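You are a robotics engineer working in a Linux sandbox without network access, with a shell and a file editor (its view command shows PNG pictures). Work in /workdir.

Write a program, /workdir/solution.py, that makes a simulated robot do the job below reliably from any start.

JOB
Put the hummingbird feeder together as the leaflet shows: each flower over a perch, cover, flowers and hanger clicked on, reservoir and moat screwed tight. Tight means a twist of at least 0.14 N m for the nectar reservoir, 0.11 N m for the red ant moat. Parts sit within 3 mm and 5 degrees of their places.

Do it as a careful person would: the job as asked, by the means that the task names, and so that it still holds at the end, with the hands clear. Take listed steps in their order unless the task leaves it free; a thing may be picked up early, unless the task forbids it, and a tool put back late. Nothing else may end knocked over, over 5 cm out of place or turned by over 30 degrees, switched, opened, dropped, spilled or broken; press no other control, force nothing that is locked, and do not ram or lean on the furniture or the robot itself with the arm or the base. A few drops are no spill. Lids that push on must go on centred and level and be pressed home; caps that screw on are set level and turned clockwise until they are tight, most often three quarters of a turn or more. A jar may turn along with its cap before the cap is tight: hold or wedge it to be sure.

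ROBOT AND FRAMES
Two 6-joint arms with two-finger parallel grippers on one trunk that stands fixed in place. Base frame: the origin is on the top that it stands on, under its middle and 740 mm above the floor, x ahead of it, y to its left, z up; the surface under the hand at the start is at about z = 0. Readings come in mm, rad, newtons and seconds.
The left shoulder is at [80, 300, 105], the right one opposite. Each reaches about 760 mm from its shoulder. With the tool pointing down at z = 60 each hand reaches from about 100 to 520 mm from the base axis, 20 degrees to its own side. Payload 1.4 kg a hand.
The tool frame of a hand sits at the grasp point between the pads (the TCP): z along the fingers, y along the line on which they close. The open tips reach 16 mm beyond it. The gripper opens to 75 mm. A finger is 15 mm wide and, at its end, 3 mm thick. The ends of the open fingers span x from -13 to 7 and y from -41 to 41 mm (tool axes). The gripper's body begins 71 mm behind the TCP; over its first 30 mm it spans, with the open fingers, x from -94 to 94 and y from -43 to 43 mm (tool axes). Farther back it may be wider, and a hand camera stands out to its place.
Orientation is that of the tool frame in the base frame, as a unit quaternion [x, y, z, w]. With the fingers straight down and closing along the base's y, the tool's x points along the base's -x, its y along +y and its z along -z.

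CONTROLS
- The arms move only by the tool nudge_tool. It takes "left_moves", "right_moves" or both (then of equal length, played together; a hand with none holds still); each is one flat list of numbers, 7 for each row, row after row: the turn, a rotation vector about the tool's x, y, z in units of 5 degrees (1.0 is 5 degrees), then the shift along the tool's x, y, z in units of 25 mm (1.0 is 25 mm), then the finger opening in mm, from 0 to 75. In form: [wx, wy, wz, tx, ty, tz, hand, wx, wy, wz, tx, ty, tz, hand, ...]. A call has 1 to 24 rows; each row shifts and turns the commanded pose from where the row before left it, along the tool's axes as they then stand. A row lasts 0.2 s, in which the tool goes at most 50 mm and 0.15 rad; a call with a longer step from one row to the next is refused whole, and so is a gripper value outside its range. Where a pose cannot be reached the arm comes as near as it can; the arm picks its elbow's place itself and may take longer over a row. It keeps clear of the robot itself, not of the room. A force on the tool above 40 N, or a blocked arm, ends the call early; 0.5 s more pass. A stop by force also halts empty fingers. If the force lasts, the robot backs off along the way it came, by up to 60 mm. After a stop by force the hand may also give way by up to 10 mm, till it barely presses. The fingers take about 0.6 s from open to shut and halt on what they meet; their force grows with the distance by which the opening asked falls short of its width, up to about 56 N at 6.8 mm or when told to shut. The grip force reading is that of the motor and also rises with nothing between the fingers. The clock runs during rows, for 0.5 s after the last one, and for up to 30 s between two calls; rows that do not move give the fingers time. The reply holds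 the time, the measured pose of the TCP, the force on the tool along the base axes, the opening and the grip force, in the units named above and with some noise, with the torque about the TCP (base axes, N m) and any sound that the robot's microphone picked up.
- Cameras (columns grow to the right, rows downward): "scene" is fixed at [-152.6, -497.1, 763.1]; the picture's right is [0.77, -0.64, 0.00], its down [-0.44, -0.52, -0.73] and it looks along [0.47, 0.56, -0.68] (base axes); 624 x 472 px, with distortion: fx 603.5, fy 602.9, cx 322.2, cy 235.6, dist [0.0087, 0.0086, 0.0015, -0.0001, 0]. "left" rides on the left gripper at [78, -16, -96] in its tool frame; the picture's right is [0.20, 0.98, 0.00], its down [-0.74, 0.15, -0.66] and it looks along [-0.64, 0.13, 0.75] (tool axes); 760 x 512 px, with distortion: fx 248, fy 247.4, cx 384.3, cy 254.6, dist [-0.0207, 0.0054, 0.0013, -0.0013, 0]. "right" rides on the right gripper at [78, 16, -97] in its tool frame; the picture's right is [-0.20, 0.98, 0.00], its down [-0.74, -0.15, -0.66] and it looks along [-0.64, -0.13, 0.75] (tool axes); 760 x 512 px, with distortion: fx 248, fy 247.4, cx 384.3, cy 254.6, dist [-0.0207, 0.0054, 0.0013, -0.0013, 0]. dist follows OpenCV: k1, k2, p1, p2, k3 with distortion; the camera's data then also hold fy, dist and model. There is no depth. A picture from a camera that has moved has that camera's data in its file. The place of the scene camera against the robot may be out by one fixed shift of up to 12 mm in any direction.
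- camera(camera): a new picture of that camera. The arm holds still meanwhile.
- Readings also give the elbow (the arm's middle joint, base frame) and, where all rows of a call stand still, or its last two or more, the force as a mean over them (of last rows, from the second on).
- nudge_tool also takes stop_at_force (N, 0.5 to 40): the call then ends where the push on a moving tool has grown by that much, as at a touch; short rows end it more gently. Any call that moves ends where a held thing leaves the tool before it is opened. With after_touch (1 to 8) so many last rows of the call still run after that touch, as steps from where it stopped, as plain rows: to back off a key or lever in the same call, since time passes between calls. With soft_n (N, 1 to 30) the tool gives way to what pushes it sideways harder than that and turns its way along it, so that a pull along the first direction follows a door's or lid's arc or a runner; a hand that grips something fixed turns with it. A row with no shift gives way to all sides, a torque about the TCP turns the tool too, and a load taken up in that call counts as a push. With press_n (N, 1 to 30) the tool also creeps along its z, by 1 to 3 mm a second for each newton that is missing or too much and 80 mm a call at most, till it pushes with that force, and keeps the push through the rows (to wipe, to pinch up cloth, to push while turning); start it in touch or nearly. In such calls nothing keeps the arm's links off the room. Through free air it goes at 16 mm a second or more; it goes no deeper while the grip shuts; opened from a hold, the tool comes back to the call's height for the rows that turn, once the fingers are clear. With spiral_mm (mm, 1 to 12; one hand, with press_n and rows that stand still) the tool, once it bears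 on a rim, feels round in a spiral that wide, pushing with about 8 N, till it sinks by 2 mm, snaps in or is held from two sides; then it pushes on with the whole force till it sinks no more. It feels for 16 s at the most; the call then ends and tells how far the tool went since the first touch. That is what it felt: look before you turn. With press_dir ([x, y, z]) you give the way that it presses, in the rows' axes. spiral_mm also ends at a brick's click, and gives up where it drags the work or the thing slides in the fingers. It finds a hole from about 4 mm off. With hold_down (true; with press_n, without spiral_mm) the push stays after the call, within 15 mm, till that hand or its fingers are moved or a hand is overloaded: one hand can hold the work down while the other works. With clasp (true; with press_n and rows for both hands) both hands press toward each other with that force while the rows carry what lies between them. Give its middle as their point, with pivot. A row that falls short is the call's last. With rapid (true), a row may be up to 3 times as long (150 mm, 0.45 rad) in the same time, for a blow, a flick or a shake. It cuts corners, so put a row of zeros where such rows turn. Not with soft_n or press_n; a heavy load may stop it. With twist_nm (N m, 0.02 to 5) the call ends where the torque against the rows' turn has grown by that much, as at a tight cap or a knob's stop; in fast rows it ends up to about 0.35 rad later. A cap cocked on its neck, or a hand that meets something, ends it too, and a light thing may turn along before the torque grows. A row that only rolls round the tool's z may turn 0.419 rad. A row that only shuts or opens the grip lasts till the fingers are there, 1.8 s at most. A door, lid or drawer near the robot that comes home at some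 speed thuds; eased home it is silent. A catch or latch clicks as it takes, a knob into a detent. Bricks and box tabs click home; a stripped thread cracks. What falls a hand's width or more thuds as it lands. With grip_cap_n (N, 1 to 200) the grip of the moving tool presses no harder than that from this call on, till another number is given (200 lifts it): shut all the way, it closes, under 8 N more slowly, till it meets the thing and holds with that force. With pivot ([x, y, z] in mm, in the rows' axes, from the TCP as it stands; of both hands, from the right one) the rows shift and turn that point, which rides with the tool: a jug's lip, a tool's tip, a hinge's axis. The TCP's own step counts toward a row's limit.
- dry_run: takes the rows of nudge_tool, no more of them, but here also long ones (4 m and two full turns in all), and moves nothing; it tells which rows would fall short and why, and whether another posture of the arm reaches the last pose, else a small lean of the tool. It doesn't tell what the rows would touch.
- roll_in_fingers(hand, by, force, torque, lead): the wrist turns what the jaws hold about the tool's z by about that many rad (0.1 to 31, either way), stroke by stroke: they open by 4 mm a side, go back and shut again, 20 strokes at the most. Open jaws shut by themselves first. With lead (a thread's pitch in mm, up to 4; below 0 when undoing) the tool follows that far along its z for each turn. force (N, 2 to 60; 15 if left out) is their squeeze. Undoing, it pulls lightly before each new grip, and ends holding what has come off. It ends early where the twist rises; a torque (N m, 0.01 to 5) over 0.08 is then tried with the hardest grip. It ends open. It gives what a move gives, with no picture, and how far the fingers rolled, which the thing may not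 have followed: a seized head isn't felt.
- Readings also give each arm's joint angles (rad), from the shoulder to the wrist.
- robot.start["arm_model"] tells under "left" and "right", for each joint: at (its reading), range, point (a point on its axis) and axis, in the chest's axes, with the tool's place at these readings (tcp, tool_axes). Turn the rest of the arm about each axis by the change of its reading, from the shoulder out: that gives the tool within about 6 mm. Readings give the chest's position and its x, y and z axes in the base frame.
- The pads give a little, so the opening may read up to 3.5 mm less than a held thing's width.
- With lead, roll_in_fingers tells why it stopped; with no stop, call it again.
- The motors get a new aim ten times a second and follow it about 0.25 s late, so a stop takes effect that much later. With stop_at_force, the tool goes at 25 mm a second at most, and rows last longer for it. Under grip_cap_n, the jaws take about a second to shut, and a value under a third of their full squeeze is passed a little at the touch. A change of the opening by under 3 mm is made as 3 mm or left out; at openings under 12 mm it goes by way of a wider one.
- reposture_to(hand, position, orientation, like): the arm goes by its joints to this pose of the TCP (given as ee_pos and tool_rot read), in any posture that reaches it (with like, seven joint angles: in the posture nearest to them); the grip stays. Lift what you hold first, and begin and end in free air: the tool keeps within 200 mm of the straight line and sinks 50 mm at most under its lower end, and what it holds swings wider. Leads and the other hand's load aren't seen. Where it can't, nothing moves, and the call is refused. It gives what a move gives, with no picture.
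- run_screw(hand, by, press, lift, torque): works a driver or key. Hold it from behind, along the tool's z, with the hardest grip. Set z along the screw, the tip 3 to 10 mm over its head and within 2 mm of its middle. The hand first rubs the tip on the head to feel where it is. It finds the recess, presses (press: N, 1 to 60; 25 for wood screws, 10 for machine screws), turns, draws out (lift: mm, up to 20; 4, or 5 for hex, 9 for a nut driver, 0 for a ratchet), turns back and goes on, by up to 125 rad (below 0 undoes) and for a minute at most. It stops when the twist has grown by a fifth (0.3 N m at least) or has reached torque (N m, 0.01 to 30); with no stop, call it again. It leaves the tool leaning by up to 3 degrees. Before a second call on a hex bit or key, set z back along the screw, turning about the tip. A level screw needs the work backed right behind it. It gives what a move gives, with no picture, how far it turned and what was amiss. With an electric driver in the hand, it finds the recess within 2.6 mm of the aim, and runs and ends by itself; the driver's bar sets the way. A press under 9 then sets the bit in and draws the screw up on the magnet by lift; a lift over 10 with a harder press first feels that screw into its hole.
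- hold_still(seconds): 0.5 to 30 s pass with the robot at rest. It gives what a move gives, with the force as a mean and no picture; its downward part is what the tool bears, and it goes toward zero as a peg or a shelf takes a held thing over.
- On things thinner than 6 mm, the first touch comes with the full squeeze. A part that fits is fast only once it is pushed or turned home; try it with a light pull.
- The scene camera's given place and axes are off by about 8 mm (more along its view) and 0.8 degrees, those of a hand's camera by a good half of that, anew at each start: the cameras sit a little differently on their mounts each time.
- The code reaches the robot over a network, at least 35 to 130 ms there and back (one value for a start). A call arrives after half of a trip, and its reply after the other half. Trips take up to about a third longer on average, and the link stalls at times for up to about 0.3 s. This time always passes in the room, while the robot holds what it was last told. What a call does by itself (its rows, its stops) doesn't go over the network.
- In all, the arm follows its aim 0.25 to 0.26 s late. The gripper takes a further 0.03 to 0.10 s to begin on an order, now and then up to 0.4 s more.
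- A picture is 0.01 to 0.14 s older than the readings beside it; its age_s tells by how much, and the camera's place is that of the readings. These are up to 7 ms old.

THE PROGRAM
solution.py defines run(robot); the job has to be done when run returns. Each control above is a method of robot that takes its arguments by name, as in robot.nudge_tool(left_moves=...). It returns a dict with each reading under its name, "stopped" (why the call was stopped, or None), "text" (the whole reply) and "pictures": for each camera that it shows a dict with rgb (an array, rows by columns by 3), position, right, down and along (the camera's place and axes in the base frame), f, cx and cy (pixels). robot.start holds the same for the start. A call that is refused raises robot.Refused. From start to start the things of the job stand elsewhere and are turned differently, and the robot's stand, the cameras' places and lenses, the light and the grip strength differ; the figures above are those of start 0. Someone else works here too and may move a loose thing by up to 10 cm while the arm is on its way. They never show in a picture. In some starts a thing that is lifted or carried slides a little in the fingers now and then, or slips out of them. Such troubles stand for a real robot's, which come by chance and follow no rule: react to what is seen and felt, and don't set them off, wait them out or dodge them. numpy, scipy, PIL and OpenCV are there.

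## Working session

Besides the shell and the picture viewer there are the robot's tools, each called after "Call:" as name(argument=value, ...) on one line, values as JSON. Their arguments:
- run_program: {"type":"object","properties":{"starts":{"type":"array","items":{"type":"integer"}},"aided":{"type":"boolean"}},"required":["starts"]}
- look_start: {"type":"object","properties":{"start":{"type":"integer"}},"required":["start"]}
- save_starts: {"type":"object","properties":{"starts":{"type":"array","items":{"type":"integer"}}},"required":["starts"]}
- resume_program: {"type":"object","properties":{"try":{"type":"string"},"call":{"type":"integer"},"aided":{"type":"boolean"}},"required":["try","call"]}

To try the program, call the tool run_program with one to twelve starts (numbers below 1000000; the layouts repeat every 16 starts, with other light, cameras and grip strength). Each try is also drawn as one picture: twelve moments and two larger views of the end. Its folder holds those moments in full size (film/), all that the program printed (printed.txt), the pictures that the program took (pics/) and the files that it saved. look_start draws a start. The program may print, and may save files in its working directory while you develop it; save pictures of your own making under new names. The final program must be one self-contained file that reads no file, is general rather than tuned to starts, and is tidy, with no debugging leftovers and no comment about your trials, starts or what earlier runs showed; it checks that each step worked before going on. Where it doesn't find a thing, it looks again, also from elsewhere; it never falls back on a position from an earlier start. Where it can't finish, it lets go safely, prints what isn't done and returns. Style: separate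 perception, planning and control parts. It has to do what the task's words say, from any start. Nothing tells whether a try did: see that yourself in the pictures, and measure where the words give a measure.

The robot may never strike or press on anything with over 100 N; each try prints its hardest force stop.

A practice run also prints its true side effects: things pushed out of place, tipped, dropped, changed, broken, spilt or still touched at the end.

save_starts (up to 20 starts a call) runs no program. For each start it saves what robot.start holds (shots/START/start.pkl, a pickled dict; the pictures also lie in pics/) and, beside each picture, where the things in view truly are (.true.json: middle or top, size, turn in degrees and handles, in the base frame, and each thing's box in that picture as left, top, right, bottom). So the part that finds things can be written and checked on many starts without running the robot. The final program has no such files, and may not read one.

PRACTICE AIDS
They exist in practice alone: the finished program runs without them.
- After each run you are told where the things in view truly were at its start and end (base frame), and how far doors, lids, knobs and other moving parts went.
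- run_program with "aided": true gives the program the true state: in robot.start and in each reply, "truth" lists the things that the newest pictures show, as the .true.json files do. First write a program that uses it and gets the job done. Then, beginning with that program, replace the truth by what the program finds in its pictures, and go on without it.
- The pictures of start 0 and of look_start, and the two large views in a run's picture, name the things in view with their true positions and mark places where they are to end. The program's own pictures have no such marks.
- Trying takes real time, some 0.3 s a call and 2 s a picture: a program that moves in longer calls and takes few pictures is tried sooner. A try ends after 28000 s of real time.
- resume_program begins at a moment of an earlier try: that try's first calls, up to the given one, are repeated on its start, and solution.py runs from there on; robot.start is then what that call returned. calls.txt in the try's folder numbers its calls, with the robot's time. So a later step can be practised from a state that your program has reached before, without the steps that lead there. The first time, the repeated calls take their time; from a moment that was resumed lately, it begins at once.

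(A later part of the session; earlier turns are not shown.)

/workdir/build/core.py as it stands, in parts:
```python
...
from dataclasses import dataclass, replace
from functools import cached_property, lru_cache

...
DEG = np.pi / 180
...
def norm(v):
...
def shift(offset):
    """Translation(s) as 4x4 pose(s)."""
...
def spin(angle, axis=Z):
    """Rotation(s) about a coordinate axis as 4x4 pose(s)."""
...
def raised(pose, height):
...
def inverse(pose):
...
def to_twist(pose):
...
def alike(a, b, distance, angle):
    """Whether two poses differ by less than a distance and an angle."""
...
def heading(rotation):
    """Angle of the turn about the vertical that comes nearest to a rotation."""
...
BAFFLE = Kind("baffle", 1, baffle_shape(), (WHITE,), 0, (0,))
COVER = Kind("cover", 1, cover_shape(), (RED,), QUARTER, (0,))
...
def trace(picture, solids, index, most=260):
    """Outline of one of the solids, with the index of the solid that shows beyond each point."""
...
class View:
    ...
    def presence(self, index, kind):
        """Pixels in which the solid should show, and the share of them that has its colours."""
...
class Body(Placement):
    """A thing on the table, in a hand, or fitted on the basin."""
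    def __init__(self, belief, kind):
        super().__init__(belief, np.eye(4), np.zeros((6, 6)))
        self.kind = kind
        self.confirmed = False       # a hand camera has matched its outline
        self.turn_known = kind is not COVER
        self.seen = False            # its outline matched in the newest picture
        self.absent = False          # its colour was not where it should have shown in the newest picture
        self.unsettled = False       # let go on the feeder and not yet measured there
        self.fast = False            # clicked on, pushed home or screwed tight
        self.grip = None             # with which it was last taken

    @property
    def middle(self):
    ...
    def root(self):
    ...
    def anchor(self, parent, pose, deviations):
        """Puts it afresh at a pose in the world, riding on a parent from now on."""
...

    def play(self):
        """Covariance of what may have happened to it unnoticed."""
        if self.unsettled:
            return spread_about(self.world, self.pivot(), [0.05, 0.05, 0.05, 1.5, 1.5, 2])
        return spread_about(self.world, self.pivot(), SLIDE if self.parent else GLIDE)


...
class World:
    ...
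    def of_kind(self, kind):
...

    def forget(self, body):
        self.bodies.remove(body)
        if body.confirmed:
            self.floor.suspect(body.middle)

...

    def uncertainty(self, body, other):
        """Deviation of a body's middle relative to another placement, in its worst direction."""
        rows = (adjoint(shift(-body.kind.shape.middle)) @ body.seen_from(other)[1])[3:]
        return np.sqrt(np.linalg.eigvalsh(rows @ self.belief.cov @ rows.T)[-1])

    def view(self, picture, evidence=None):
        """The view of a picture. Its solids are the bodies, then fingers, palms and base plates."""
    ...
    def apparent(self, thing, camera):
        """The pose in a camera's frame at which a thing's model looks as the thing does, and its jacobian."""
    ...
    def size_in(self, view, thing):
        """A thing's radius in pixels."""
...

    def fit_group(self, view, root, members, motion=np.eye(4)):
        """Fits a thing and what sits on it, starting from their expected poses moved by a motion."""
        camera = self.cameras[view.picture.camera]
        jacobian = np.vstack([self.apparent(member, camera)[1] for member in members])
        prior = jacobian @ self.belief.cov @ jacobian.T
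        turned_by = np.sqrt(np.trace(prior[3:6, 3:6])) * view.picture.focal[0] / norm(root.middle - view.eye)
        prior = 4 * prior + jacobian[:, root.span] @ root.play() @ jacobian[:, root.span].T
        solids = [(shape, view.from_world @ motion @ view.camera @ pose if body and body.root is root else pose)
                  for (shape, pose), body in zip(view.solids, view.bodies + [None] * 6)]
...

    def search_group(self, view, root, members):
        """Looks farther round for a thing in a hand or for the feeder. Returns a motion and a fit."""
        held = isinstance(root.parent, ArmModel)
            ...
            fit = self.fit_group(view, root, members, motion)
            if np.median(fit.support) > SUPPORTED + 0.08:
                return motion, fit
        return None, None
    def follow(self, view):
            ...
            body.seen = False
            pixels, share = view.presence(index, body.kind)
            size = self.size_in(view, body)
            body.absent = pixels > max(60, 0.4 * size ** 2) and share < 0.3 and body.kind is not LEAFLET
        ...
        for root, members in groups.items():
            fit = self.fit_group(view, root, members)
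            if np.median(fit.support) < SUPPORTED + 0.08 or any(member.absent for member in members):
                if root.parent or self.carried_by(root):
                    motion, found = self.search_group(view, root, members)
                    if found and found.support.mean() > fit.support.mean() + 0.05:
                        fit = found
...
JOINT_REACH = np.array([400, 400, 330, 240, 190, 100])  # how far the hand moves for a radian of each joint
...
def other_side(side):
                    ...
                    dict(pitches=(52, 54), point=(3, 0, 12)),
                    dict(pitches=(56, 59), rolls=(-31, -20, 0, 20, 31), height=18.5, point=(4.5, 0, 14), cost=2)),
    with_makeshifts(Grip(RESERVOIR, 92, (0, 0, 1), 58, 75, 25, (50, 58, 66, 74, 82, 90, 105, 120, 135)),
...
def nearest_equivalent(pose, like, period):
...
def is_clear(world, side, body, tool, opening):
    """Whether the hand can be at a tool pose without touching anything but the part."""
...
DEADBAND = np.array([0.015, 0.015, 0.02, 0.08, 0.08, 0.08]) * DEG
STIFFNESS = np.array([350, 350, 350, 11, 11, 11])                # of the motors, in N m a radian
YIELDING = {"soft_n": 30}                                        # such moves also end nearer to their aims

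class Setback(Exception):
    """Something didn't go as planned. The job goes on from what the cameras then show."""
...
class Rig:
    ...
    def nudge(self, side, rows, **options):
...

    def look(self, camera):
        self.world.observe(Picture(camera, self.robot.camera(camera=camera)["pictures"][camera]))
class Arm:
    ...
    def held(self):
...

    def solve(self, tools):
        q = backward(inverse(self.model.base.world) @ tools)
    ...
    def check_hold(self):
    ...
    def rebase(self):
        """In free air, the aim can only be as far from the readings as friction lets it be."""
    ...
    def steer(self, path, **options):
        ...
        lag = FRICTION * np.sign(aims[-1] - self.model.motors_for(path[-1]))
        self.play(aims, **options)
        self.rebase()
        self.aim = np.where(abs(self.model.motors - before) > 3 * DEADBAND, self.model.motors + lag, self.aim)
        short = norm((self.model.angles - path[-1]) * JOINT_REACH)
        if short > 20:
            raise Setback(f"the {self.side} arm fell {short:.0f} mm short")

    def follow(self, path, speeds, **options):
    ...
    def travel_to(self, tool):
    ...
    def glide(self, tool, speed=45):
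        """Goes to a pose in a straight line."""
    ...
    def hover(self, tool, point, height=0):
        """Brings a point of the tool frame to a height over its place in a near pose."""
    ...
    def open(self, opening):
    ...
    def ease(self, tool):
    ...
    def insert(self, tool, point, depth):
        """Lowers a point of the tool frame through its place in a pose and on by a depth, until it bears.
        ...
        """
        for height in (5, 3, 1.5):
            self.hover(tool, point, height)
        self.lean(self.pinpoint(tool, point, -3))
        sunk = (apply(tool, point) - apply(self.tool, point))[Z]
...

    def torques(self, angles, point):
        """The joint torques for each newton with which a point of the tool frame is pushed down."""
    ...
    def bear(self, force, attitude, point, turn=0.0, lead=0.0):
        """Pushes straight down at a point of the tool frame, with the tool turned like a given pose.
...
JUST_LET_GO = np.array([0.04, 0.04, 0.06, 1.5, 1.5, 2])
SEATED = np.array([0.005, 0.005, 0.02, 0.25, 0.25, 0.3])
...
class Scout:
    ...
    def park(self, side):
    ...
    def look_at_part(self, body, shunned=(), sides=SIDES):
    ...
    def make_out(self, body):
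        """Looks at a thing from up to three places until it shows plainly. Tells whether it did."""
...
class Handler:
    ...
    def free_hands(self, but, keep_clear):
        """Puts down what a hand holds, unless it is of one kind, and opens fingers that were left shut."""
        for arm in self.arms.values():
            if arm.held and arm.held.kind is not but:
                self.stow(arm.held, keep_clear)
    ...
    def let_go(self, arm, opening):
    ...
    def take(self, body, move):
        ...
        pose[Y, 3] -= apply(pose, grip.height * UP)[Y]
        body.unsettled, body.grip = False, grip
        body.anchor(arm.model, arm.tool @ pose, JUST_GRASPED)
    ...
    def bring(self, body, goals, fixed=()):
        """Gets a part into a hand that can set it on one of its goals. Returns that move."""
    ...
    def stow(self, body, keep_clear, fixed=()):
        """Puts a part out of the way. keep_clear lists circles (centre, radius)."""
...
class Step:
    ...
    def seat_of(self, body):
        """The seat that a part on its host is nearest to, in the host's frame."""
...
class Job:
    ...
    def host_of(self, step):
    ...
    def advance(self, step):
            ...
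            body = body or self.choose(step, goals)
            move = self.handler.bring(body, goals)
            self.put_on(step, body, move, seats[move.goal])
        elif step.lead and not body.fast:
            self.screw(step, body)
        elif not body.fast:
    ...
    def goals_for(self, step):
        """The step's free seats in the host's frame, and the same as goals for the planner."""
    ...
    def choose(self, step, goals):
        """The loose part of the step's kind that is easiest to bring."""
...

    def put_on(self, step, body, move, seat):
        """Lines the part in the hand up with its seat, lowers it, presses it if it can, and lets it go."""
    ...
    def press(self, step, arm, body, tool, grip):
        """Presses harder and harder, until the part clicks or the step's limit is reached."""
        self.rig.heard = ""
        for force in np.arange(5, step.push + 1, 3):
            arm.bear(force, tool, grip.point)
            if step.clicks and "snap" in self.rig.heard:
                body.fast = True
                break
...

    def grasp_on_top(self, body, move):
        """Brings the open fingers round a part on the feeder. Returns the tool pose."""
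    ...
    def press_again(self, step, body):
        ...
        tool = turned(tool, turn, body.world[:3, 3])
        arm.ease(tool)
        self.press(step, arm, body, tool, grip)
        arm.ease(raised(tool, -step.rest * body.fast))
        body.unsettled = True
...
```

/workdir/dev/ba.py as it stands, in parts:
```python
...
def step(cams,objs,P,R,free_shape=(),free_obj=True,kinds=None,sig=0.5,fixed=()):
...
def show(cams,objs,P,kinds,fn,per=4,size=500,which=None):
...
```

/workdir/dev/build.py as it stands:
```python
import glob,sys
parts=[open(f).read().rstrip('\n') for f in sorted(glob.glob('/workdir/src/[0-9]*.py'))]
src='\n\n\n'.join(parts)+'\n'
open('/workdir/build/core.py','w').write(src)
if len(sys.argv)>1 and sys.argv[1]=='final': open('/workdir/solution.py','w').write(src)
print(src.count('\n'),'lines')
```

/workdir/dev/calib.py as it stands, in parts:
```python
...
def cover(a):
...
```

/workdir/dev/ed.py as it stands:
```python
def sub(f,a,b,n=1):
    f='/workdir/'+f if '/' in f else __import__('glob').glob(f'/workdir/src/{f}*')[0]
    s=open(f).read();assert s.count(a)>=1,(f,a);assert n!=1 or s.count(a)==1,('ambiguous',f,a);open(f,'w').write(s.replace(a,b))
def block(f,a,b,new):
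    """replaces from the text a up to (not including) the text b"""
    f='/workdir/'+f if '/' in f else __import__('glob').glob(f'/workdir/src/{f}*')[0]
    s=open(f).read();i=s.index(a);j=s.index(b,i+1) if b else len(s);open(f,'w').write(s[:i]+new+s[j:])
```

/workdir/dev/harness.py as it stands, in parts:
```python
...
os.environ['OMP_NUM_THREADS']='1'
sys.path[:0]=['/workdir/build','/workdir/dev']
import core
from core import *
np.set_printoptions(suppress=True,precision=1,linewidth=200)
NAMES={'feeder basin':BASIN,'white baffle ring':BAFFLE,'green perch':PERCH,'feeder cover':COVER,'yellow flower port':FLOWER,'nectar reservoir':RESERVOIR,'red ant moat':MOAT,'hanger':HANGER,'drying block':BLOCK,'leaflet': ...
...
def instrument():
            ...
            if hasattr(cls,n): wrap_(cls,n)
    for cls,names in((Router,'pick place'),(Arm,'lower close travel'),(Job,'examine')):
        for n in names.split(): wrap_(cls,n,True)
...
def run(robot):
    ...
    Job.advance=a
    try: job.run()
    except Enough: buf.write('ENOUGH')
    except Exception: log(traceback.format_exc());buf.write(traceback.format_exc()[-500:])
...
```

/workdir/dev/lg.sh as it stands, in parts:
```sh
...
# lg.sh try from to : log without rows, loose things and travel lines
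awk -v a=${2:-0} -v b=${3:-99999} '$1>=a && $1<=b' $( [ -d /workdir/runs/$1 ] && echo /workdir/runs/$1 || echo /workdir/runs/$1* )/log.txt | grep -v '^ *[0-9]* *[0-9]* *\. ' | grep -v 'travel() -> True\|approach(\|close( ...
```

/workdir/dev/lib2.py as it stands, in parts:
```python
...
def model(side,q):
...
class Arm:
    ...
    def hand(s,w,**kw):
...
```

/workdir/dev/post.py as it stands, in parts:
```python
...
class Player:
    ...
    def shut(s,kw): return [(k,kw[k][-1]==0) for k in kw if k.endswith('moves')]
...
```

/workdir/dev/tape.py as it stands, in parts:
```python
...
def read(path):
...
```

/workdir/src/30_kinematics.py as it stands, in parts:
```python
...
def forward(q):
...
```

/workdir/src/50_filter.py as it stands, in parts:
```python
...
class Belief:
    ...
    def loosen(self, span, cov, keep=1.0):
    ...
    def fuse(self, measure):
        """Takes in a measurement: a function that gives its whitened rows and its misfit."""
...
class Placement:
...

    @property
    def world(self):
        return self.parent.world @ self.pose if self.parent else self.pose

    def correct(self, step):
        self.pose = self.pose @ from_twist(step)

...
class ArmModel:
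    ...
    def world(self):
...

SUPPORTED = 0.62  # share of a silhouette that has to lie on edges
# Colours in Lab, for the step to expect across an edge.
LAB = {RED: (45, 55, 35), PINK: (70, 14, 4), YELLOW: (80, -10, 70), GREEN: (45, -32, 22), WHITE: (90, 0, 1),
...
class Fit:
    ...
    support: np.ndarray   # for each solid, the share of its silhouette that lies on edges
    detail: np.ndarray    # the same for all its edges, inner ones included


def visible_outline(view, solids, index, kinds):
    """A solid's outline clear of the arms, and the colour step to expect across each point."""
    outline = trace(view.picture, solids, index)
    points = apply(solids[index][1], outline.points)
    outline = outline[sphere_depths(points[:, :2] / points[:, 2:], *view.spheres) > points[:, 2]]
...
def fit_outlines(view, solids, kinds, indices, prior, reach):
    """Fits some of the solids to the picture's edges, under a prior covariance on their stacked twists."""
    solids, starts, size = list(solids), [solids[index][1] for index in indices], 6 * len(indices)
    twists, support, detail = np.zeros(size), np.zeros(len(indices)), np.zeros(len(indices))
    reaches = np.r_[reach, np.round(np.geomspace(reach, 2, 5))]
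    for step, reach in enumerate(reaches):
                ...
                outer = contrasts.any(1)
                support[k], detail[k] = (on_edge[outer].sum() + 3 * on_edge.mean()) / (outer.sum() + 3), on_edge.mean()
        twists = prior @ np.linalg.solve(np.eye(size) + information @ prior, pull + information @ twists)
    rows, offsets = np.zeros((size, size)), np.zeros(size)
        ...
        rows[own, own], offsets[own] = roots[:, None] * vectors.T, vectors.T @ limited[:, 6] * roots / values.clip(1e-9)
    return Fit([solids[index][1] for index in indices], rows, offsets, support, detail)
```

```bash
cd /workdir/dev; cat > /tmp/e.py <<'E'
import sys;sys.path.insert(0,'/workdir/dev')
from ed import *
# perception
sub('50','''    detail: np.ndarray    # the same for all its edges, inner ones included
''','''    detail: np.ndarray    # the same for all its edges, inner ones included
    extent: np.ndarray    # the number of points on its silhouette

    @property
    def overall(self):
        return np.average(self.support, weights=self.extent + 1)
''')
sub('50','''    twists, support, detail = np.zeros(size), np.zeros(len(indices)), np.zeros(len(indices))
''','''    twists, (support, detail, extent) = np.zeros(size), np.zeros((3, len(indices)))
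''')
sub('50','''                support[k], detail[k] = (on_edge[outer].sum() + 3 * on_edge.mean()) / (outer.sum() + 3), on_edge.mean()
''','''                detail[k], extent[k] = on_edge.mean(), outer.sum()
                support[k] = (on_edge[outer].sum() + 3 * detail[k]) / (extent[k] + 3)
''')
sub('50','rows, offsets, support, detail)','rows, offsets, support, detail, extent)')
sub('50','''SUPPORTED = 0.62  # share of a silhouette that has to lie on edges
''','''SUPPORTED, CONVINCING = 0.62, 0.7  # shares of a silhouette that lie on edges
''')
block('55','    def fit_group(','    def search_group(','''    def fit_group(self, view, root, members, motion=np.eye(4), play=1, reach=4):
        """Fits a thing and what sits on it, starting from their expected poses moved by a motion."""
        camera = self.cameras[view.picture.camera]
        jacobian = np.vstack([self.apparent(member, camera)[1] for member in members])
        prior = jacobian @ self.belief.cov @ jacobian.T
        turned_by = np.sqrt(np.trace(prior[3:6, 3:6])) * view.picture.focal[0] / norm(root.middle - view.eye)
        prior = 4 * prior + play * jacobian[:, root.span] @ root.play() @ jacobian[:, root.span].T
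        solids = [(shape, view.from_world @ motion @ view.camera @ pose if body and body.root is root else pose)
                  for (shape, pose), body in zip(view.solids, view.bodies + [None] * 6)]
        reach = min(max(round(2 * turned_by), reach), np.clip(self.size_in(view, root) // 2, 4, 12))
        return fit_outlines(view, solids, view.kinds, [view.bodies.index(member) for member in members], prior, reach)

    def refit_group(self, view, root, members):
        """Fits a thing near its expected pose. The farther it is taken to have moved, the better it has to fit."""
        fit = self.fit_group(view, root, members, play=not isinstance(root.parent, ArmModel))
        for reach in (4, 9) if isinstance(root.parent, ArmModel) else (9,):
            if fit.overall < 0.85:
                wider = self.fit_group(view, root, members, reach=reach)
                fit = wider if wider.overall > max(fit.overall + 0.08, CONVINCING) else fit
        return fit

''')
sub('55','if np.median(fit.support) > SUPPORTED + 0.08:','if fit.overall > CONVINCING:')
sub('55','''            fit = self.fit_group(view, root, members)
            if np.median(fit.support) < SUPPORTED + 0.08 or any(member.absent for member in members):''','''            fit = self.refit_group(view, root, members)
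            if fit.overall < CONVINCING or any(member.absent for member in members):''')
sub('55','if found and found.support.mean() > fit.support.mean() + 0.05:','if found and found.overall > fit.overall + 0.1:')
sub('55','''            pixels, share = view.presence(index, body.kind)
''','''            if body.kind is BAFFLE and self.is_covered():
                continue
            pixels, share = view.presence(index, body.kind)
''')
sub('55','''    def forget(self, body):''','''    def is_covered(self):
        """Whether the cover sits on the basin and hides what is in it."""
        return any(isinstance(cover.parent, Body) for cover in self.of_kind(COVER))

    def forget(self, body):''')
sub('55','''        self.grip = None             # with which it was last taken
''','''        self.grip = None             # with which it was last taken
        self.presses = 0             # how often it was pressed since then
''')
sub('55','''    def play(self):''','''    def constrain(self, pose, deviations):
        """Takes in that it has a certain pose on its parent, which may move the parent as well."""
        def measure():
            rows = np.zeros((6, len(self.belief.cov)))
            rows[:, self.span] = np.diag(1 / deviations)
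            return rows, to_twist(inverse(self.pose) @ pose) / deviations
        self.belief.fuse(measure)

    def play(self):''')
# planning
sub('65','dict(pitches=(56, 59), rolls=(-31, -20, 0, 20, 31)','dict(pitches=(56, 58, 61), rolls=(-34, -20, 0, 20, 34)')
sub('65','''                    dict(pitches=(56, 58, 61), rolls=(-34, -20, 0, 20, 34), height=18.5, point=(4.5, 0, 14), cost=2)),''','''                    dict(pitches=(56, 58, 61), rolls=(-34, -20, 0, 20, 34), height=18.5, point=(4.5, 0, 14),
                         cost=2)),''')
# control
sub('70','''        self.play(aims, **options)
        self.rebase()
        self.aim = np.where(abs(self.model.motors - before) > 3 * DEADBAND, self.model.motors + lag, self.aim)
        short = norm((self.model.angles - path[-1]) * JOINT_REACH)
        if short > 20:
            raise Setback(f"the {self.side} arm fell {short:.0f} mm short")
''','''        self.play(aims, **options)
        if self.load < TOUCH:
            self.rebase()
            self.aim = np.where(abs(self.model.motors - before) > 3 * DEADBAND, self.model.motors + lag, self.aim)
        if not alike(self.tool, self.model.base.world @ forward(path[-1]), 18, 8 * DEG):
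            raise Setback(f"the {self.side} arm fell short")
''')
sub('70','''YIELDING = {''','''TOUCH = 5                                                        # an upward push beyond what friction feigns, in N
YIELDING = {''')
sub('70','''    def solve(self, tools):''','''    @property
    def load(self):
        """The upward push on the tool."""
        return self.rig.reply.get(self.side + "_mean force", self.rig.reply[self.side + "_wrist_force"])[Z]

    def solve(self, tools):''')
sub('70','''        for height in (5, 3, 1.5):
            self.hover(tool, point, height)
''','''        idle = max(self.load, 0)
        for height in (5, 3, 1.5):
            self.hover(tool, point, height)
            if self.load > idle + TOUCH:
                return depth + height
''')
# task
block('80','    def put_on(','    def grasp_on_top(','''    def tool_over(self, step, body, move, seat, height):
        """The tool pose at which the part in the hand is at a height over a seat."""
        pose = nearest_equivalent(self.host_of(step).world @ seat, move.tool @ body.pose, step.period)
        return raised(pose, height) @ inverse(body.pose)

    def line_up(self, step, body, move, seat, second_look):
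        """Brings the part in the hand just over its seat, by what one camera or both show."""
        arm, host, cameras = self.arms[move.side], self.host_of(step), [move.side]
        self.rig.look(move.side)
        if second_look or not self.feeder_seen() or self.world.uncertainty(body, host) > 0.9:
            cameras += filter(None, [self.scout.look_at_part(body, sides=[other_side(move.side)])])
        for _ in range(3):
            tool, seated = (self.tool_over(step, body, move, seat, height) for height in (step.entry, step.rest))
            if not alike(seated, move.tool, 20, 12 * DEG) or not is_clear(self.world, move.side, body, seated,
                                                                          arm.model.width):
                raise Setback(f"the {body.kind.name} or the feeder has shifted")
            if alike(raised(tool, 7), arm.tool, 3, 2.5 * DEG):
                return
            arm.hover(tool, body.pose[:3, 3], 7)
            for camera in cameras:
                self.rig.look(camera)

    def feeder_seen(self):
        return any(body.seen for body in self.world.bodies if body.root is self.world.feeder)

    def put_on(self, step, body, move, seat):
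        """Lines the part in the hand up with its seat, lowers it, presses it if it can, and lets it go."""
        arm, tool_at = self.arms[move.side], partial(self.tool_over, step, body, move, seat)
        self.scout.park(other_side(move.side))
        arm.travel_to(raised(move.tool, move.lift))
        for attempt in range(4):
            self.line_up(step, body, move, seat, attempt > 0 or step.kind.count == 1 and step.kind is not BAFFLE)
            self.rig.heard = ""
            height = step.rest + arm.insert(tool_at(step.entry), body.pose[:3, 3], step.entry - step.rest)
            self.world.jolt_feeder()
            if height < step.engaged:
                break
            arm.glide(tool_at(step.entry + 15), 30)
        else:
            self.handler.stow(body, self.keep_clear)
            raise Setback(f"the {body.kind.name} wouldn't go onto its seat")
        if step.push and arm.tool[Z, Z] < -np.cos(46 * DEG):
            self.press(step, arm, body, tool_at(step.rest), body.grip)
        height = 0 if body.fast else min(height, step.rest) if body.presses else height
        arm.ease(tool_at(height))
        body.unsettled = True
        body.anchor(self.host_of(step), tool_at(max(height, 0)) @ body.pose, JUST_LET_GO)
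        self.handler.let_go(arm, body.grip.opening)

    def press(self, step, arm, body, tool, grip):
        """Presses harder and harder, until the part has clicked or the step's limit is reached."""
        for force in np.arange(5, step.push + 1, 3):
            if not (step.clicks and self.rig.snapped):
                arm.bear(force, tool, grip.point)
        body.fast, body.presses = step.clicks and self.rig.snapped, body.presses + 1

    def misfit(self, step, body):
        """The seat that a part on the feeder is nearest to, and how far it is from it: sideways, up and round."""
        seat = nearest_equivalent(step.seat_of(body), body.pose, step.period)
        misfit = inverse(seat) @ body.pose
        return seat, norm(misfit[:2, 3]), misfit[Z, 3], heading(misfit)

    def examine(self, step, body):
        """Measures a part that was let go on the feeder. Tells whether it is on a seat."""
        def astray():
            return not body.fast and (sideways > 2.5 or height > step.engaged)
        seat, sideways, height, turn = self.misfit(step, body)
        if not body.seen or astray():
            if not self.scout.make_out(body) and body.absent:
                self.world.forget(body)
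                raise Setback(f"the {body.kind.name} is no longer on the feeder")
            seat, sideways, height, turn = self.misfit(step, body)
        if step.lead:
            body.fast &= height < max(2, step.lead)
        elif step.clicks:
            body.fast |= body.presses > 2 and height < step.rest / 2
        else:
            body.fast = height < 2.4 and abs(turn) < 3 * DEG
        if astray() or not body.fast and body.presses > 2:
            return False
        pose, deviations = raised(seat, 0 if body.fast else max(height, 0)) @ spin(turn), SEATED * (3 - 2 * body.fast)
        body.unsettled = False
        body.constrain(pose, 3 * SEATED)
        body.anchor(body.parent, body.parent.world @ pose, deviations)
        return True

''')
sub('80','''        arm.ease(tool)
        self.press(step, arm, body, tool, grip)
''','''        self.rig.heard = ""
        self.world.jolt_feeder()
        arm.ease(tool)
        self.press(step, arm, body, tool, grip)
''')
sub('80','body.unsettled, body.grip = False, grip','body.unsettled, body.fast, body.grip, body.presses = False, False, grip, 0')
sub('70','''    def look(self, camera):''','''    @property
    def snapped(self):
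        return "snap" in self.heard

    def look(self, camera):''')
sub('55','''    def uncertainty(self, body, other):''','''    def jolt_feeder(self):
        """Expects that the feeder may have slid under a hand."""
        self.belief.loosen(self.feeder.span, self.feeder.play() / 2)

    def uncertainty(self, body, other):''')
sub('00','from functools import cached_property, lru_cache','from functools import cached_property, lru_cache, partial')
sub('dev/harness.py',"(Arm,'lower close travel')","(Arm,'insert lower close travel')")
sub('dev/harness.py',"np.set_printoptions(","Body.presses=0\nnp.set_printoptions(")
sub('dev/harness.py',"    try: job.run()\n","""    try:
        if limit.get('exp'): exec(open('/workdir/dev/'+limit['exp']).read(),dict(globals(),job=job,px=px,limit=limit))
        else: job.run()
""")
E
python3 /tmp/e.py; cd ..; python3 dev/build.py; sed -n '/^class Belief/,/^class Placement/p' src/50_filter.py; ls runs/050_start9/ck | sort -n | head -20 | tr '\n' ' '; bash dev/lg.sh 050_start9 95 175 | grep "CK\|put_on"
```

```text
2934 lines
class Belief:
    """The joint uncertainty of all unknowns: a Kalman filter on small corrections."""

    def __init__(self):
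        self.unknowns, self.cov = [], np.zeros((0, 0))

    def add(self, unknown, cov):
        unknown.belief, unknown.span = self, slice(len(self.cov), len(self.cov) + len(cov))
        self.unknowns.append(unknown)
        self.cov = np.pad(self.cov, (0, len(cov)))
        self.loosen(unknown.span, cov)

    def loosen(self, span, cov, keep=1.0):
        self.cov[span] *= keep
        self.cov[:, span] *= keep
        self.cov[span, span] += cov

    def fuse(self, measure):
        """Takes in a measurement: a function that gives its whitened rows and its misfit."""
        total = np.zeros(len(self.cov))
        for _ in range(3):
            rows, misfit = measure()
            gain = np.linalg.solve(rows @ self.cov @ rows.T + np.eye(len(rows)), rows @ self.cov).T
            step = gain @ (misfit + rows @ total) - total
            total += step
            for unknown in self.unknowns:
                unknown.correct(step[unknown.span])
        kept = np.eye(len(self.cov)) - gain @ rows
        self.cov = kept @ self.cov @ kept.T + gain @ gain.T


def surprise(cov, misfit):
    """Negative log-likelihood of a misfit, but for a constant."""
    return 0.5 * (misfit @ np.linalg.solve(cov, misfit) + np.linalg.slogdet(cov)[1])


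class Placement:
0_0.0.pkl 31_102.2.pkl 41_130.0.pkl 56_164.5.pkl 79_206.0.pkl 111_275.6.pkl 139_331.4.pkl 181_405.4.pkl 230_480.7.pkl 277_558.6.pkl 308_624.3.pkl 330_659.3.pkl 356_715.1.pkl 385_761.4.pkl 412_818.5.pkl 485_997.3.pkl 514_1049.3.pkl 629_1325.9.pkl 635_1345.2.pkl 658_1401.0.pkl 111 == CK a cover
111 == CK a cover
111 == CK a perch
119 put_on(perch perch@[385 -228 41] [right tilt11 at[374 4 25] c0.4 b[] g1])
139 == CK a perch
139 == CK a perch
146 put_on(perch perch@[510 296 42] [left tilt9 at[373 124 24] c0.9 b[] g1])
```

```bash
cd /workdir; cat > dev/exp_spiral.py <<'E'
step=next(s for s in STEPS if s.kind.name==limit['kind'])
seats,goals=job.goals_for(step);body=job.choose(step,goals);move=job.handler.bring(body,goals);seat=seats[move.goal]
arm=job.arms[move.side];tool_at=partial(job.tool_over,step,body,move,seat)
job.scout.park(other_side(move.side));arm.travel_to(raised(move.tool,move.lift))
for off in limit['offsets']:
    job.line_up(step,body,move,seat,False)
    o=shift((job.world.feeder.world@seat)[:3,:3]@np.r_[off,0])
    h=step.rest+arm.insert(o@tool_at(step.entry),body.pose[:3,3],step.entry-step.rest)
    log(f'EXP offset {off} height {h:.1f} load {arm.load:.1f}')
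    if h>step.engaged:
        arm.ease(raised(arm.tool,2))
        t0=arm.tool
        down=-forward(arm.aim)[Z,:3]
        stopped=job.rig.nudge(arm.side,[[0]*7]*2,press_n=limit['press'],spiral_mm=limit['width'],press_dir=down.tolist())
        log(f"EXP spiral {stopped} moved {(arm.tool-t0)[:3,3]} left {(arm.tool-tool_at(0))[:3,3]} "+' | '.join(l for l in job.rig.reply['text'].split('\n') if not l.startswith(('left_','right_','chest','clock','right joints','left joints'))))
        arm.aim=arm.model.motors
        job.rig.nudge(arm.side,[[0]*7]*3)
        log(f"EXP after {(arm.tool-tool_at(0))[:3,3]} load {arm.load:.1f} truth {[(x['centre'],x['tilt']) for x in px.last['truth'] if x['name'] in ('feeder basin','feeder cover') or NAMES.get(x['name']) is step.kind and norm(np.array(x['centre'])-body.middle)<30]}")
    job.world.jolt_feeder()
    arm.glide(raised(arm.tool,tool_at(step.entry+15)[Z,3]-arm.tool[Z,3]),30)
E
echo '{"exp":"exp_spiral.py","kind":"perch","press":6,"width":4,"offsets":[[2.5,0],[0,2.5],[-2.5,0],[1.5,-2.5],[3.5,1]]}' > dev/limit.json; echo '{"try":"050_start9","call":111}' > dev/resume.json; ls runs | tail -5; head -3 runs/050_start9/calls.txt; grep -n "^ *111" runs/050_start9/calls.txt | cut -c1-150
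```

```text
049_start11
050_start1
050_start11
050_start3
050_start9
1 12.4 s nudge_tool
2 12.5 s camera
3 19.1 s nudge_tool
111:111 275.7 s camera
```

Call:
resume_program(try="050_start9", call=111, aided=true)

```text
start 9: the program ran to its end; ended at 436 s after 82 calls; force stops 0; side effects: hb perch3 is still touched; picture: runs/051_start9/film.png
truly, at the start (base frame, mm): feeder basin middle [350.0, 70.0, 13.0], turned -90.0 degrees; white baffle ring middle [348.0, 521.0, 9.0], turned 178.0 degrees; green perch middle [177.0, 113.0, 10.0], turned -166.0 degrees; green perch middle [496.0, 301.0, 10.0], turned -30.0 degrees; green perch middle [107.0, -53.0, 10.0], turned 43.0 degrees; green perch middle [379.0, -227.0, 10.0], turned -69.0 degrees; feeder cover middle [236.0, 318.0, 15.0], turned 58.0 degrees; yellow flower port middle [453.0, 176.0, 11.0], turned 81.0 degrees; yellow flower port middle [514.0, 107.0, 11.0], turned -37.0 degrees; yellow flower port middle [203.0, -1.0, 11.0], turned -108.0 degrees; nectar reservoir middle [321.0, -82.0, 29.0], turned 82.0 degrees; red ant moat middle [541.0, -280.0, 20.0], turned 37.0 degrees; hanger middle [620.0, 431.0, 8.0], turned 54.0 degrees; drying block middle [439.0, -98.0, 13.0], turned -87.0 degrees; leaflet middle [664.0, 70.0, 133.0], turned -90.0 degrees
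truly, at the end (base frame, mm): feeder basin middle [302.0, 68.0, 13.0], turned 90.0 degrees; white baffle ring middle [302.0, 68.0, 13.0], turned 89.0 degrees; green perch middle [177.0, 113.0, 10.0], turned -166.0 degrees; green perch middle [496.0, 301.0, 10.0], turned -30.0 degrees; green perch middle [107.0, -53.0, 10.0], turned 43.0 degrees; green perch middle [371.0, -1.0, 43.0], turned -44.0 degrees; feeder cover middle [302.0, 68.0, 34.0], turned 90.0 degrees; yellow flower port middle [278.0, -163.0, 11.0], turned -86.0 degrees; yellow flower port middle [453.0, 176.0, 11.0], turned 81.0 degrees; yellow flower port middle [514.0, 107.0, 11.0], turned -37.0 degrees; yellow flower port middle [203.0, -1.0, 11.0], turned -108.0 degrees; nectar reservoir middle [321.0, -82.0, 29.0], turned 82.0 degrees; red ant moat middle [541.0, -280.0, 20.0], turned 37.0 degrees; drying block middle [439.0, -98.0, 13.0], turned -87.0 degrees; leaflet middle [664.0, 70.0, 133.0], turned -90.0 degrees

calls 193 pics 20 clock 435 real 130 cpu 31
```

```bash
cd /workdir; grep "EXP\|LOOK\|SETB" runs/051_start9/log.txt | sed -E 's/ (lea|dry|flo|per|res|moa|han|cov|baf|bas)[0-9]*( |$)/ /g; s/ (lea|dry|flo|per|res|moa|han|cov|baf|bas)[0-9]*( |$)/ /g;s/ +/ /g' | cut -c1-420
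```

```text
 114 288 LOOK right 1.2s flo7 han-?21 han-? han-? han-? han-?
 119 296 LOOK right 1.1s perH[-5.6 0.5 0.2] han-?21 han-? han-? han-? han-?
 121 301 LOOK right 1.1s flo12 covF perH[-2.1 -0.5 0.5] han-?21 han-? han-? han-? han-?
 123 304 LOOK right 1.1s flo12 covF perH[-1.4 0. -0.1] han-?21 han-? han-? han-? han-?
 131 316 EXP offset [2.5, 0] height -0.3 load 6.6
 133 318 LOOK right 1.1s flo12 covF perH[-1.8 -0.5 0.4] han-?21 han-? han-? han-? han-?
 136 328 LOOK left 0.8s per9 covF perH[-1.6 -0.6 -0.7] han-?21 han-? han-? han-? han-?
 138 330 LOOK right 1.0s flo11 covF perH[-1.8 1. 0.1] han-?21 han-? han-? han-? han-?
 139 330 LOOK left 1.0s per9 covF perH[-1.7 0.8 0.1] han-?21 han-? han-? han-? han-?
 147 343 EXP offset [0, 2.5] height -0.3 load 9.6
 149 346 LOOK right 1.2s flo11 covF perH[-1.2 -0.1 0.6] han-?21 han-? han-? han-? han-?
 151 350 LOOK left 1.8s covF perH[-1.1 -0.4 -0.1] han-?21 han-? han-? han-? han-?
 153 354 LOOK right 1.1s flo12 covF perH[-1.8 0.4 -0.4] han-?21 han-? han-? han-? han-?
 154 354 LOOK left 2.1s covF perH[-1.7 -0.7 -0.5] han-?21 han-? han-? han-? han-?
 159 364 EXP offset [-2.5, 0] height 14.9 load 8.8
 161 373 EXP spiral stopped in row 2 (right hand): it sank and bears again, or is held from two sides; the commanded pose is now the measured one moved [ 1. -1.2 -17.6] left [0.3 1.9 0. ] the right tool went since the first touch: [0.2, -0.1, -15.1] | stopped in row 2 (right hand): it sank and bears again, or is held from two sides; the commanded pose is now the measured one
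 162 374 EXP after [0.3 1.9 0.1] load 4.2 truth [([302.0, 68.0, 13.0], 0), ([372.0, 0.0, 14.0], 3), ([302.0, 68.0, 34.0], 0)]
 164 376 LOOK right 1.3s flo12 covF perH[-2.1 -0.7 0.2] han-?21 han-? han-? han-? han-?
 166 380 LOOK left 1.7s covF perH[-0.7 -0.5 -0.2] han-?21 han-? han-? han-? han-?
 168 383 LOOK right 1.2s flo12 covF perH[-1.8 -1.1 -0.6] han-?21 han-? han-? han-? han-?
 169 383 LOOK left 1.4s covF perH[-0.7 -1.2 -0.6] han-?22 han-? han-? han-? han-?
 177 397 EXP offset [1.5, -2.5] height 0.1 load 4.2
 179 399 LOOK right 1.1s flo12 covF perH[-1.3 -1.1 -0.1] han-?21 han-? han-? han-? han-?
 181 402 LOOK left 1.7s covF perH[-1.2 -1. 0.3] han-?21 han-? han-? han-? han-?
 183 405 LOOK right 1.3s flo12 covF perH[-1.4 -0.7 0.1] han-?21 han-? han-? han-? han-?
 184 405 LOOK left 1.8s covF perH[-1.3 -0.7 0.1] han-?21 han-? han-? han-? han-?
 189 415 EXP offset [3.5, 1] height 15.2 load 6.1
 191 432 EXP spiral stopped in row 2 (right hand): it sank and bears again, or is held from two sides; the commanded pose is now the measured one moved [ -4.8 2. -17.3] left [-2.5 -0.6 -0.3] the right tool went since the first touch: [-5.0, 1.5, -16.8] | stopped in row 2 (right hand): it sank and bears again, or is held from two sides; the commanded pose is now the measured one
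 192 433 EXP after [-2.6 -0.5 -0.2] load 4.2 truth [([302.0, 68.0, 13.0], 0), ([371.0, -1.0, 14.0], 1), ([302.0, 68.0, 34.0], 0)]
```

```bash
cd /workdir/dev; cat > /tmp/e.py <<'E'
import sys;sys.path.insert(0,'/workdir/dev')
from ed import *
sub('70','''    def torques(self, angles, point):''','''    def seek(self):
        """Feels round for the seat under the part in the hand, with a light push straight down."""
        self.ease(raised(self.tool, 2))
        self.rig.nudge(self.side, [[0] * 6 + [self.opening]] * 2, press_n=6, spiral_mm=4,
                       press_dir=(-forward(self.aim)[Z, :3]).tolist())
        self.aim = self.model.motors
        self.check_hold()

    def torques(self, angles, point):''')
sub('80','''        for attempt in range(4):
            self.line_up(''','''        for attempt in range(3):
            self.line_up(''')
sub('80','''            self.world.jolt_feeder()
            if height < step.engaged:
                break
            arm.glide(tool_at(step.entry + 15), 30)
        else:
            self.handler.stow(body, self.keep_clear)
''','''            self.world.jolt_feeder()
            if step.engaged <= height < step.entry + 3:
                arm.seek()
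                height = (arm.tool - tool_at(0))[Z, 3]
            if height < step.engaged:
                break
            arm.glide(tool_at(step.entry + 15), 30)
        else:
            body.mishaps += 1
''')
sub('80','''            move = self.handler.bring(body, goals)
            self.put_on(step, body, move, seats[move.goal])
''','''            move = self.handler.bring(body, goals)
            body.mishaps += 1
            self.put_on(step, body, move, seats[move.goal])
''')
sub('80','''        """Puts down what a hand holds, unless it is of one kind, and opens fingers that were left shut."""
        for arm in self.arms.values():
            if arm.held and arm.held.kind is not but:''','''        """Puts down what a hand holds, unless it is of one kind and held well. Opens fingers that were left shut."""
        for arm in self.arms.values():
            if arm.held and (arm.held.kind is not but or arm.held.attempts > 1):''')
sub('80','body.mishaps += 1','body.attempts += 1',2)
sub('80','body.unsettled, body.fast, body.grip, body.presses = False, False, grip, 0','body.grip, body.unsettled, body.fast, body.attempts, body.presses = grip, False, False, 0, 0')
sub('55','''        self.presses = 0             # how often it was pressed since then
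''','''        self.attempts = 0            # to put it on, since then
        self.presses = 0             # how often it was pressed since then
''')
sub('dev/harness.py',"Body.presses=0","Body.presses=Body.attempts=0")
sub('dev/harness.py',"(Arm,'insert lower close travel')","(Arm,'insert seek close travel')")
E
python3 /tmp/e.py; cd ..; python3 dev/build.py; echo '{"setbacks":8}' > dev/limit.json; export OMP_NUM_THREADS=1; (timeout 280 python3 dev/mock.py 11,14 2>&1 | tail -4 | cut -c1-300) & (timeout 280 python3 dev/mock.py 4,7 2>&1 | tail -4 | cut -c1-300); wait
```

```text
2947 lines
   ! 1   File "/workdir/build/core.py", line 2227, in load
   ! 1     return self.rig.reply.get(self.side + "_mean force", self.rig.reply[self.side + "_wrist_force"])[Z]
   ! 1                                                          ~~~~~~~~~~~~~~^^^^^^^^^^^^^^^^^^^^^^^^^^^^
   ! 1 KeyError: 'left_wrist_force'
   ! 1   File "/workdir/build/core.py", line 2227, in load
   ! 1     return self.rig.reply.get(self.side + "_mean force", self.rig.reply[self.side + "_wrist_force"])[Z]
   ! 1                                                          ~~~~~~~~~~~~~~^^^^^^^^^^^^^^^^^^^^^^^^^^^^
   ! 1 KeyError: 'left_wrist_force'
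```

```bash
cd /workdir; grep -n "wrist_torque" dev/mock.py | cut -c1-250; sed -i "s/s+'_wrist_torque':/s+'_wrist_force':[0,0,0],s+'_wrist_torque':/; s/side+'_wrist_torque':/side+'_wrist_force':[0,0,0],side+'_wrist_torque':/" dev/mock.py; grep -c wrist_force dev/mock.py
```

```text
31:            g=-SIDES[x];d[x+'_joint angles']=[g*q[0],q[1],0,q[2],q[3],g*q[4]+np.pi/2,g*q[5]];d[x+'_ee_pos']=(nominal_base(x)@forward(q))[:3,3];d[x+'_grip_width']=s.w[x];d[x+'_wrist_torque']=[0,0,s.twist]
48:            key='res' if a.tool[2,3]<170 else 'moat';r.screwed[key]-=turn;a.rig.reply[a.side+'_wrist_torque']=[0,0,.4 if r.screwed[key]>{'res':2,'moat':3}[key]*2*np.pi else .05]
0
```

```bash
cd /workdir; sed -i "s/d\[x+'_wrist_torque'\]=/d[x+'_wrist_force']=[0,0,0];d[x+'_wrist_torque']=/" dev/mock.py; export OMP_NUM_THREADS=1; (timeout 280 python3 dev/mock.py 11,14 2>&1 | tail -6 | cut -c1-300) & (timeout 280 python3 dev/mock.py 4,7 2>&1 | tail -6 | cut -c1-300); wait
```

```text
L11 56s calls 530 pics 129 sim 1210s worst (np.float64(9.5), 528, 'right') site [310.  10.] {'travel': 43, 'pick': 8, 'place': 1}
   bas:L0 vL0 baf:L0 >L0 cov:L0 >L0 per:R10 >R10 per:R0 >R0 per:R10 >R10 per:R43 vR43 STOW flo:R0 vR0 per:L0 >L0 flo:R0 >R0 flo:R0 >R0 flo:R28 >R28 flo:R61 vR61 flo:L0 >L0 res:R17 >R82 topL20 moa:R55 vR55 moa:R28 >R28 topL32 han:R33 >R68 topR28
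L14 48s calls 410 pics 108 sim 922s worst (np.float64(9.3), 163, 'right') site [285. -15.] {'travel': 32, 'pick': 12, 'place': 1}
   bas:R0 vR0 baf:R0 >R0 cov:L10 >L10 per:R20 >R20 per:L10 vL10 per:L0 >L0 per:R20 vR20 per:Rnan >R0 per:R20 vR20 STOW han:R25 vR25 per:L10 >L10 flo:R0 >R0 flo:R30 >R30 flo:R43 vR43 flo:R0 >R0 flo:R49 vR49 flo:L0 >L0 res:R21 >R75 topR20
   ! 16 Trying again: no way to move the moat.
   ! 1 Giving up: no way to move the moat. Not done: moat, hanger.
L4 65s calls 523 pics 128 sim 1205s worst (np.float64(8.1), 521, 'right') site [265.  -5.] {'travel': 51, 'pick': 9, 'place': 0}
   STOW res:R17 vR8 bas:L0 vL0 baf:L10 >L10 cov:L28 >L28 per:R0 >R0 per:R20 >R20 per:L10 vL10 per:L0 >L0 STOW flo:R0 vR0 per:L10 >L10 flo:L0 >L0 flo:R0 >R0 flo:R0 >R0 flo:R20 >R20 res:R16 >R74 STOW han:R25 vR25 topR20 moa:R28 >R28 topL36 han:R33 >R68 topR28
L7 48s calls 503 pics 121 sim 1145s worst (np.float64(11.2), 459, 'right') site [285.   0.] {'travel': 34, 'pick': 9, 'place': 0}
   bas:L0 vL0 baf:R0 >R0 cov:L0 >L0 per:R10 >R10 per:L36 >L36 per:L20 vL20 per:L0 >L0 per:R10 vR10 per:R0 >R0 flo:R0 >R0 flo:R0 >R0 flo:R10 >R10 flo:R20 >R20 res:R21 >R75 topL20 moa:R28 >R28 topR32 han:R29 >R76 topL28
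```

```bash
cd /workdir; cat dev/grasps16.py; export OMP_NUM_THREADS=1; timeout 500 python3 dev/grasps16.py | cut -c1-220
```

```text
import sys;sys.path.insert(0,'/workdir/dev')
from mock import *
def world(k):
    T=layout(k)
    def observe(w,pic):
        if not w.bodies:
            for kind,P in T:
                b=Body(w.belief,kind);w.bodies.append(b);b.anchor(None,P,ON_TABLE);b.confirmed=b.turn_known=True
                w.floor.extend(apply(P,kind.shape.vertices),0 if kind is LEAFLET else 35)
    World.observe=observe
    return World(start(k))
if __name__=='__main__':
  for k in range(16):
    w=world(k)
    for b in w.bodies:
        if b.kind not in GRIPS: continue
        n=[];m=[]
        for side in SIDES:
            B=Bench(w,side,b)
            n.append([int((B.costs(b.world@g.grasps,g.opening,34,g.penalties(side)<np.inf)<np.inf).sum()) for g in GRIPS[b.kind]]);m.append(int(sum((B.costs(b.world@g.grasps,g.opening,34,g.penalties(side)<np.inf,False)<np.inf).sum() for g in GRIPS[b.kind])))
        d=[(b.middle-nominal_base(s)[:3,3])[:2] for s in SIDES];d=min(d,key=norm)
        if np.sum(n,0)[0]<4: print(k,b.kind.name,b.middle.round(),'r',round(norm(d)),'axis rel. outward',round(wrap(np.arctan2(b.world[1,2],b.world[0,2])-np.arctan2(d[1],d[0]))/DEG),n,m)
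  for k,gs in GRIPS.items():
    if len(gs)>1: print(k.name,[np.isfinite(g.penalties('left')).sum(0).tolist() for g in gs])
1 hanger [483. 250.   9.] r 426 axis rel. outward 180 [[0, 0, 2, 1, 0], [0, 0, 0, 0, 0]] [3, 0]
2 hanger [329. -76.   9.] r 350 axis rel. outward -128 [[1, 5, 0, 6, 0], [2, 0, 2, 6, 0]] [12, 13]
3 reservoir [ 489. -365.   29.] r 434 axis rel. outward -177 [[0, 0, 0, 0], [0, 0, 0, 1]] [0, 12]
3 hanger [460. -89.   9.] r 452 axis rel. outward -1 [[0, 1, 0, 2, 0], [0, 6, 0, 6, 0]] [4, 13]
5 hanger [128. -62.   9.] r 248 axis rel. outward 104 [[1, 5, 2, 9, 0], [1, 6, 0, 12, 0]] [28, 32]
7 reservoir [ 358. -300.   29.] r 298 axis rel. outward 156 [[0, 0, 0, 0], [0, 12, 3, 3]] [0, 18]
7 hanger [460.  16.   9.] r 491 axis rel. outward 153 [[0, 0, 2, 0, 0], [3, 2, 0, 4, 0]] [2, 9]
8 hanger [486. 296.   9.] r 426 axis rel. outward 36 [[2, 5, 0, 6, 0], [0, 0, 0, 0, 0]] [13, 0]
9 hanger [620. 431.   9.] r 575 axis rel. outward -49 [[0, 0, 0, 2, 0], [0, 0, 0, 0, 0]] [2, 0]
11 flower [ 760. -203.   11.] r 707 axis rel. outward -8 [[0, 0, 0], [0, 0, 1]] [0, 4]
11 moat [ 731. -283.   20.] r 671 axis rel. outward -1 [[0, 0], [0, 5]] [0, 5]
11 hanger [ 416. -154.    9.] r 385 axis rel. outward -152 [[0, 0, 0, 0, 0], [0, 0, 2, 3, 0]] [0, 5]
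12 perch [ 142. -346.   10.] r 94 axis rel. outward 29 [[0], [2]] [4, 84]
13 hanger [284. 181.   9.] r 254 axis rel. outward 153 [[0, 0, 2, 7, 0], [0, 0, 0, 5, 0]] [9, 11]
14 flower [ 702. -351.   11.] r 644 axis rel. outward 5 [[0, 0, 0], [3, 10, 36]] [0, 49]
14 reservoir [ 368. -428.   29.] r 334 axis rel. outward 176 [[0, 0, 0, 0], [0, 12, 3, 3]] [0, 18]
14 moat [ 729. -177.   20.] r 680 axis rel. outward -10 [[0, 0], [0, 1]] [0, 2]
15 perch [142. 341.  10.] r 92 axis rel. outward -27 [[3], [0]] [83, 1]
15 hanger [238. 256.   9.] r 183 axis rel. outward -160 [[0, 0, 2, 10, 0], [0, 0, 0, 0, 0]] [12, 2]
flower [[24, 24, 24, 24, 24, 24, 24, 24, 24, 24], [24, 24], [24, 24, 24, 24, 24, 24, 24, 24, 24, 24, 24, 24, 24, 24, 24]]
reservoir [[24, 24, 24, 24, 24, 24, 24, 24, 24], [24, 24, 24, 24, 24], [24, 24, 24, 24], [24, 24, 24, 24]]
moat [[24, 24, 24, 24, 24, 24, 24, 24, 24, 24], [24, 24, 24]]
hanger [[10, 12, 24, 24, 24, 0], [0, 0, 0, 24, 24], [24, 24, 24], [24, 24, 24, 24, 24, 24, 24, 24, 24], [24, 24]]
```

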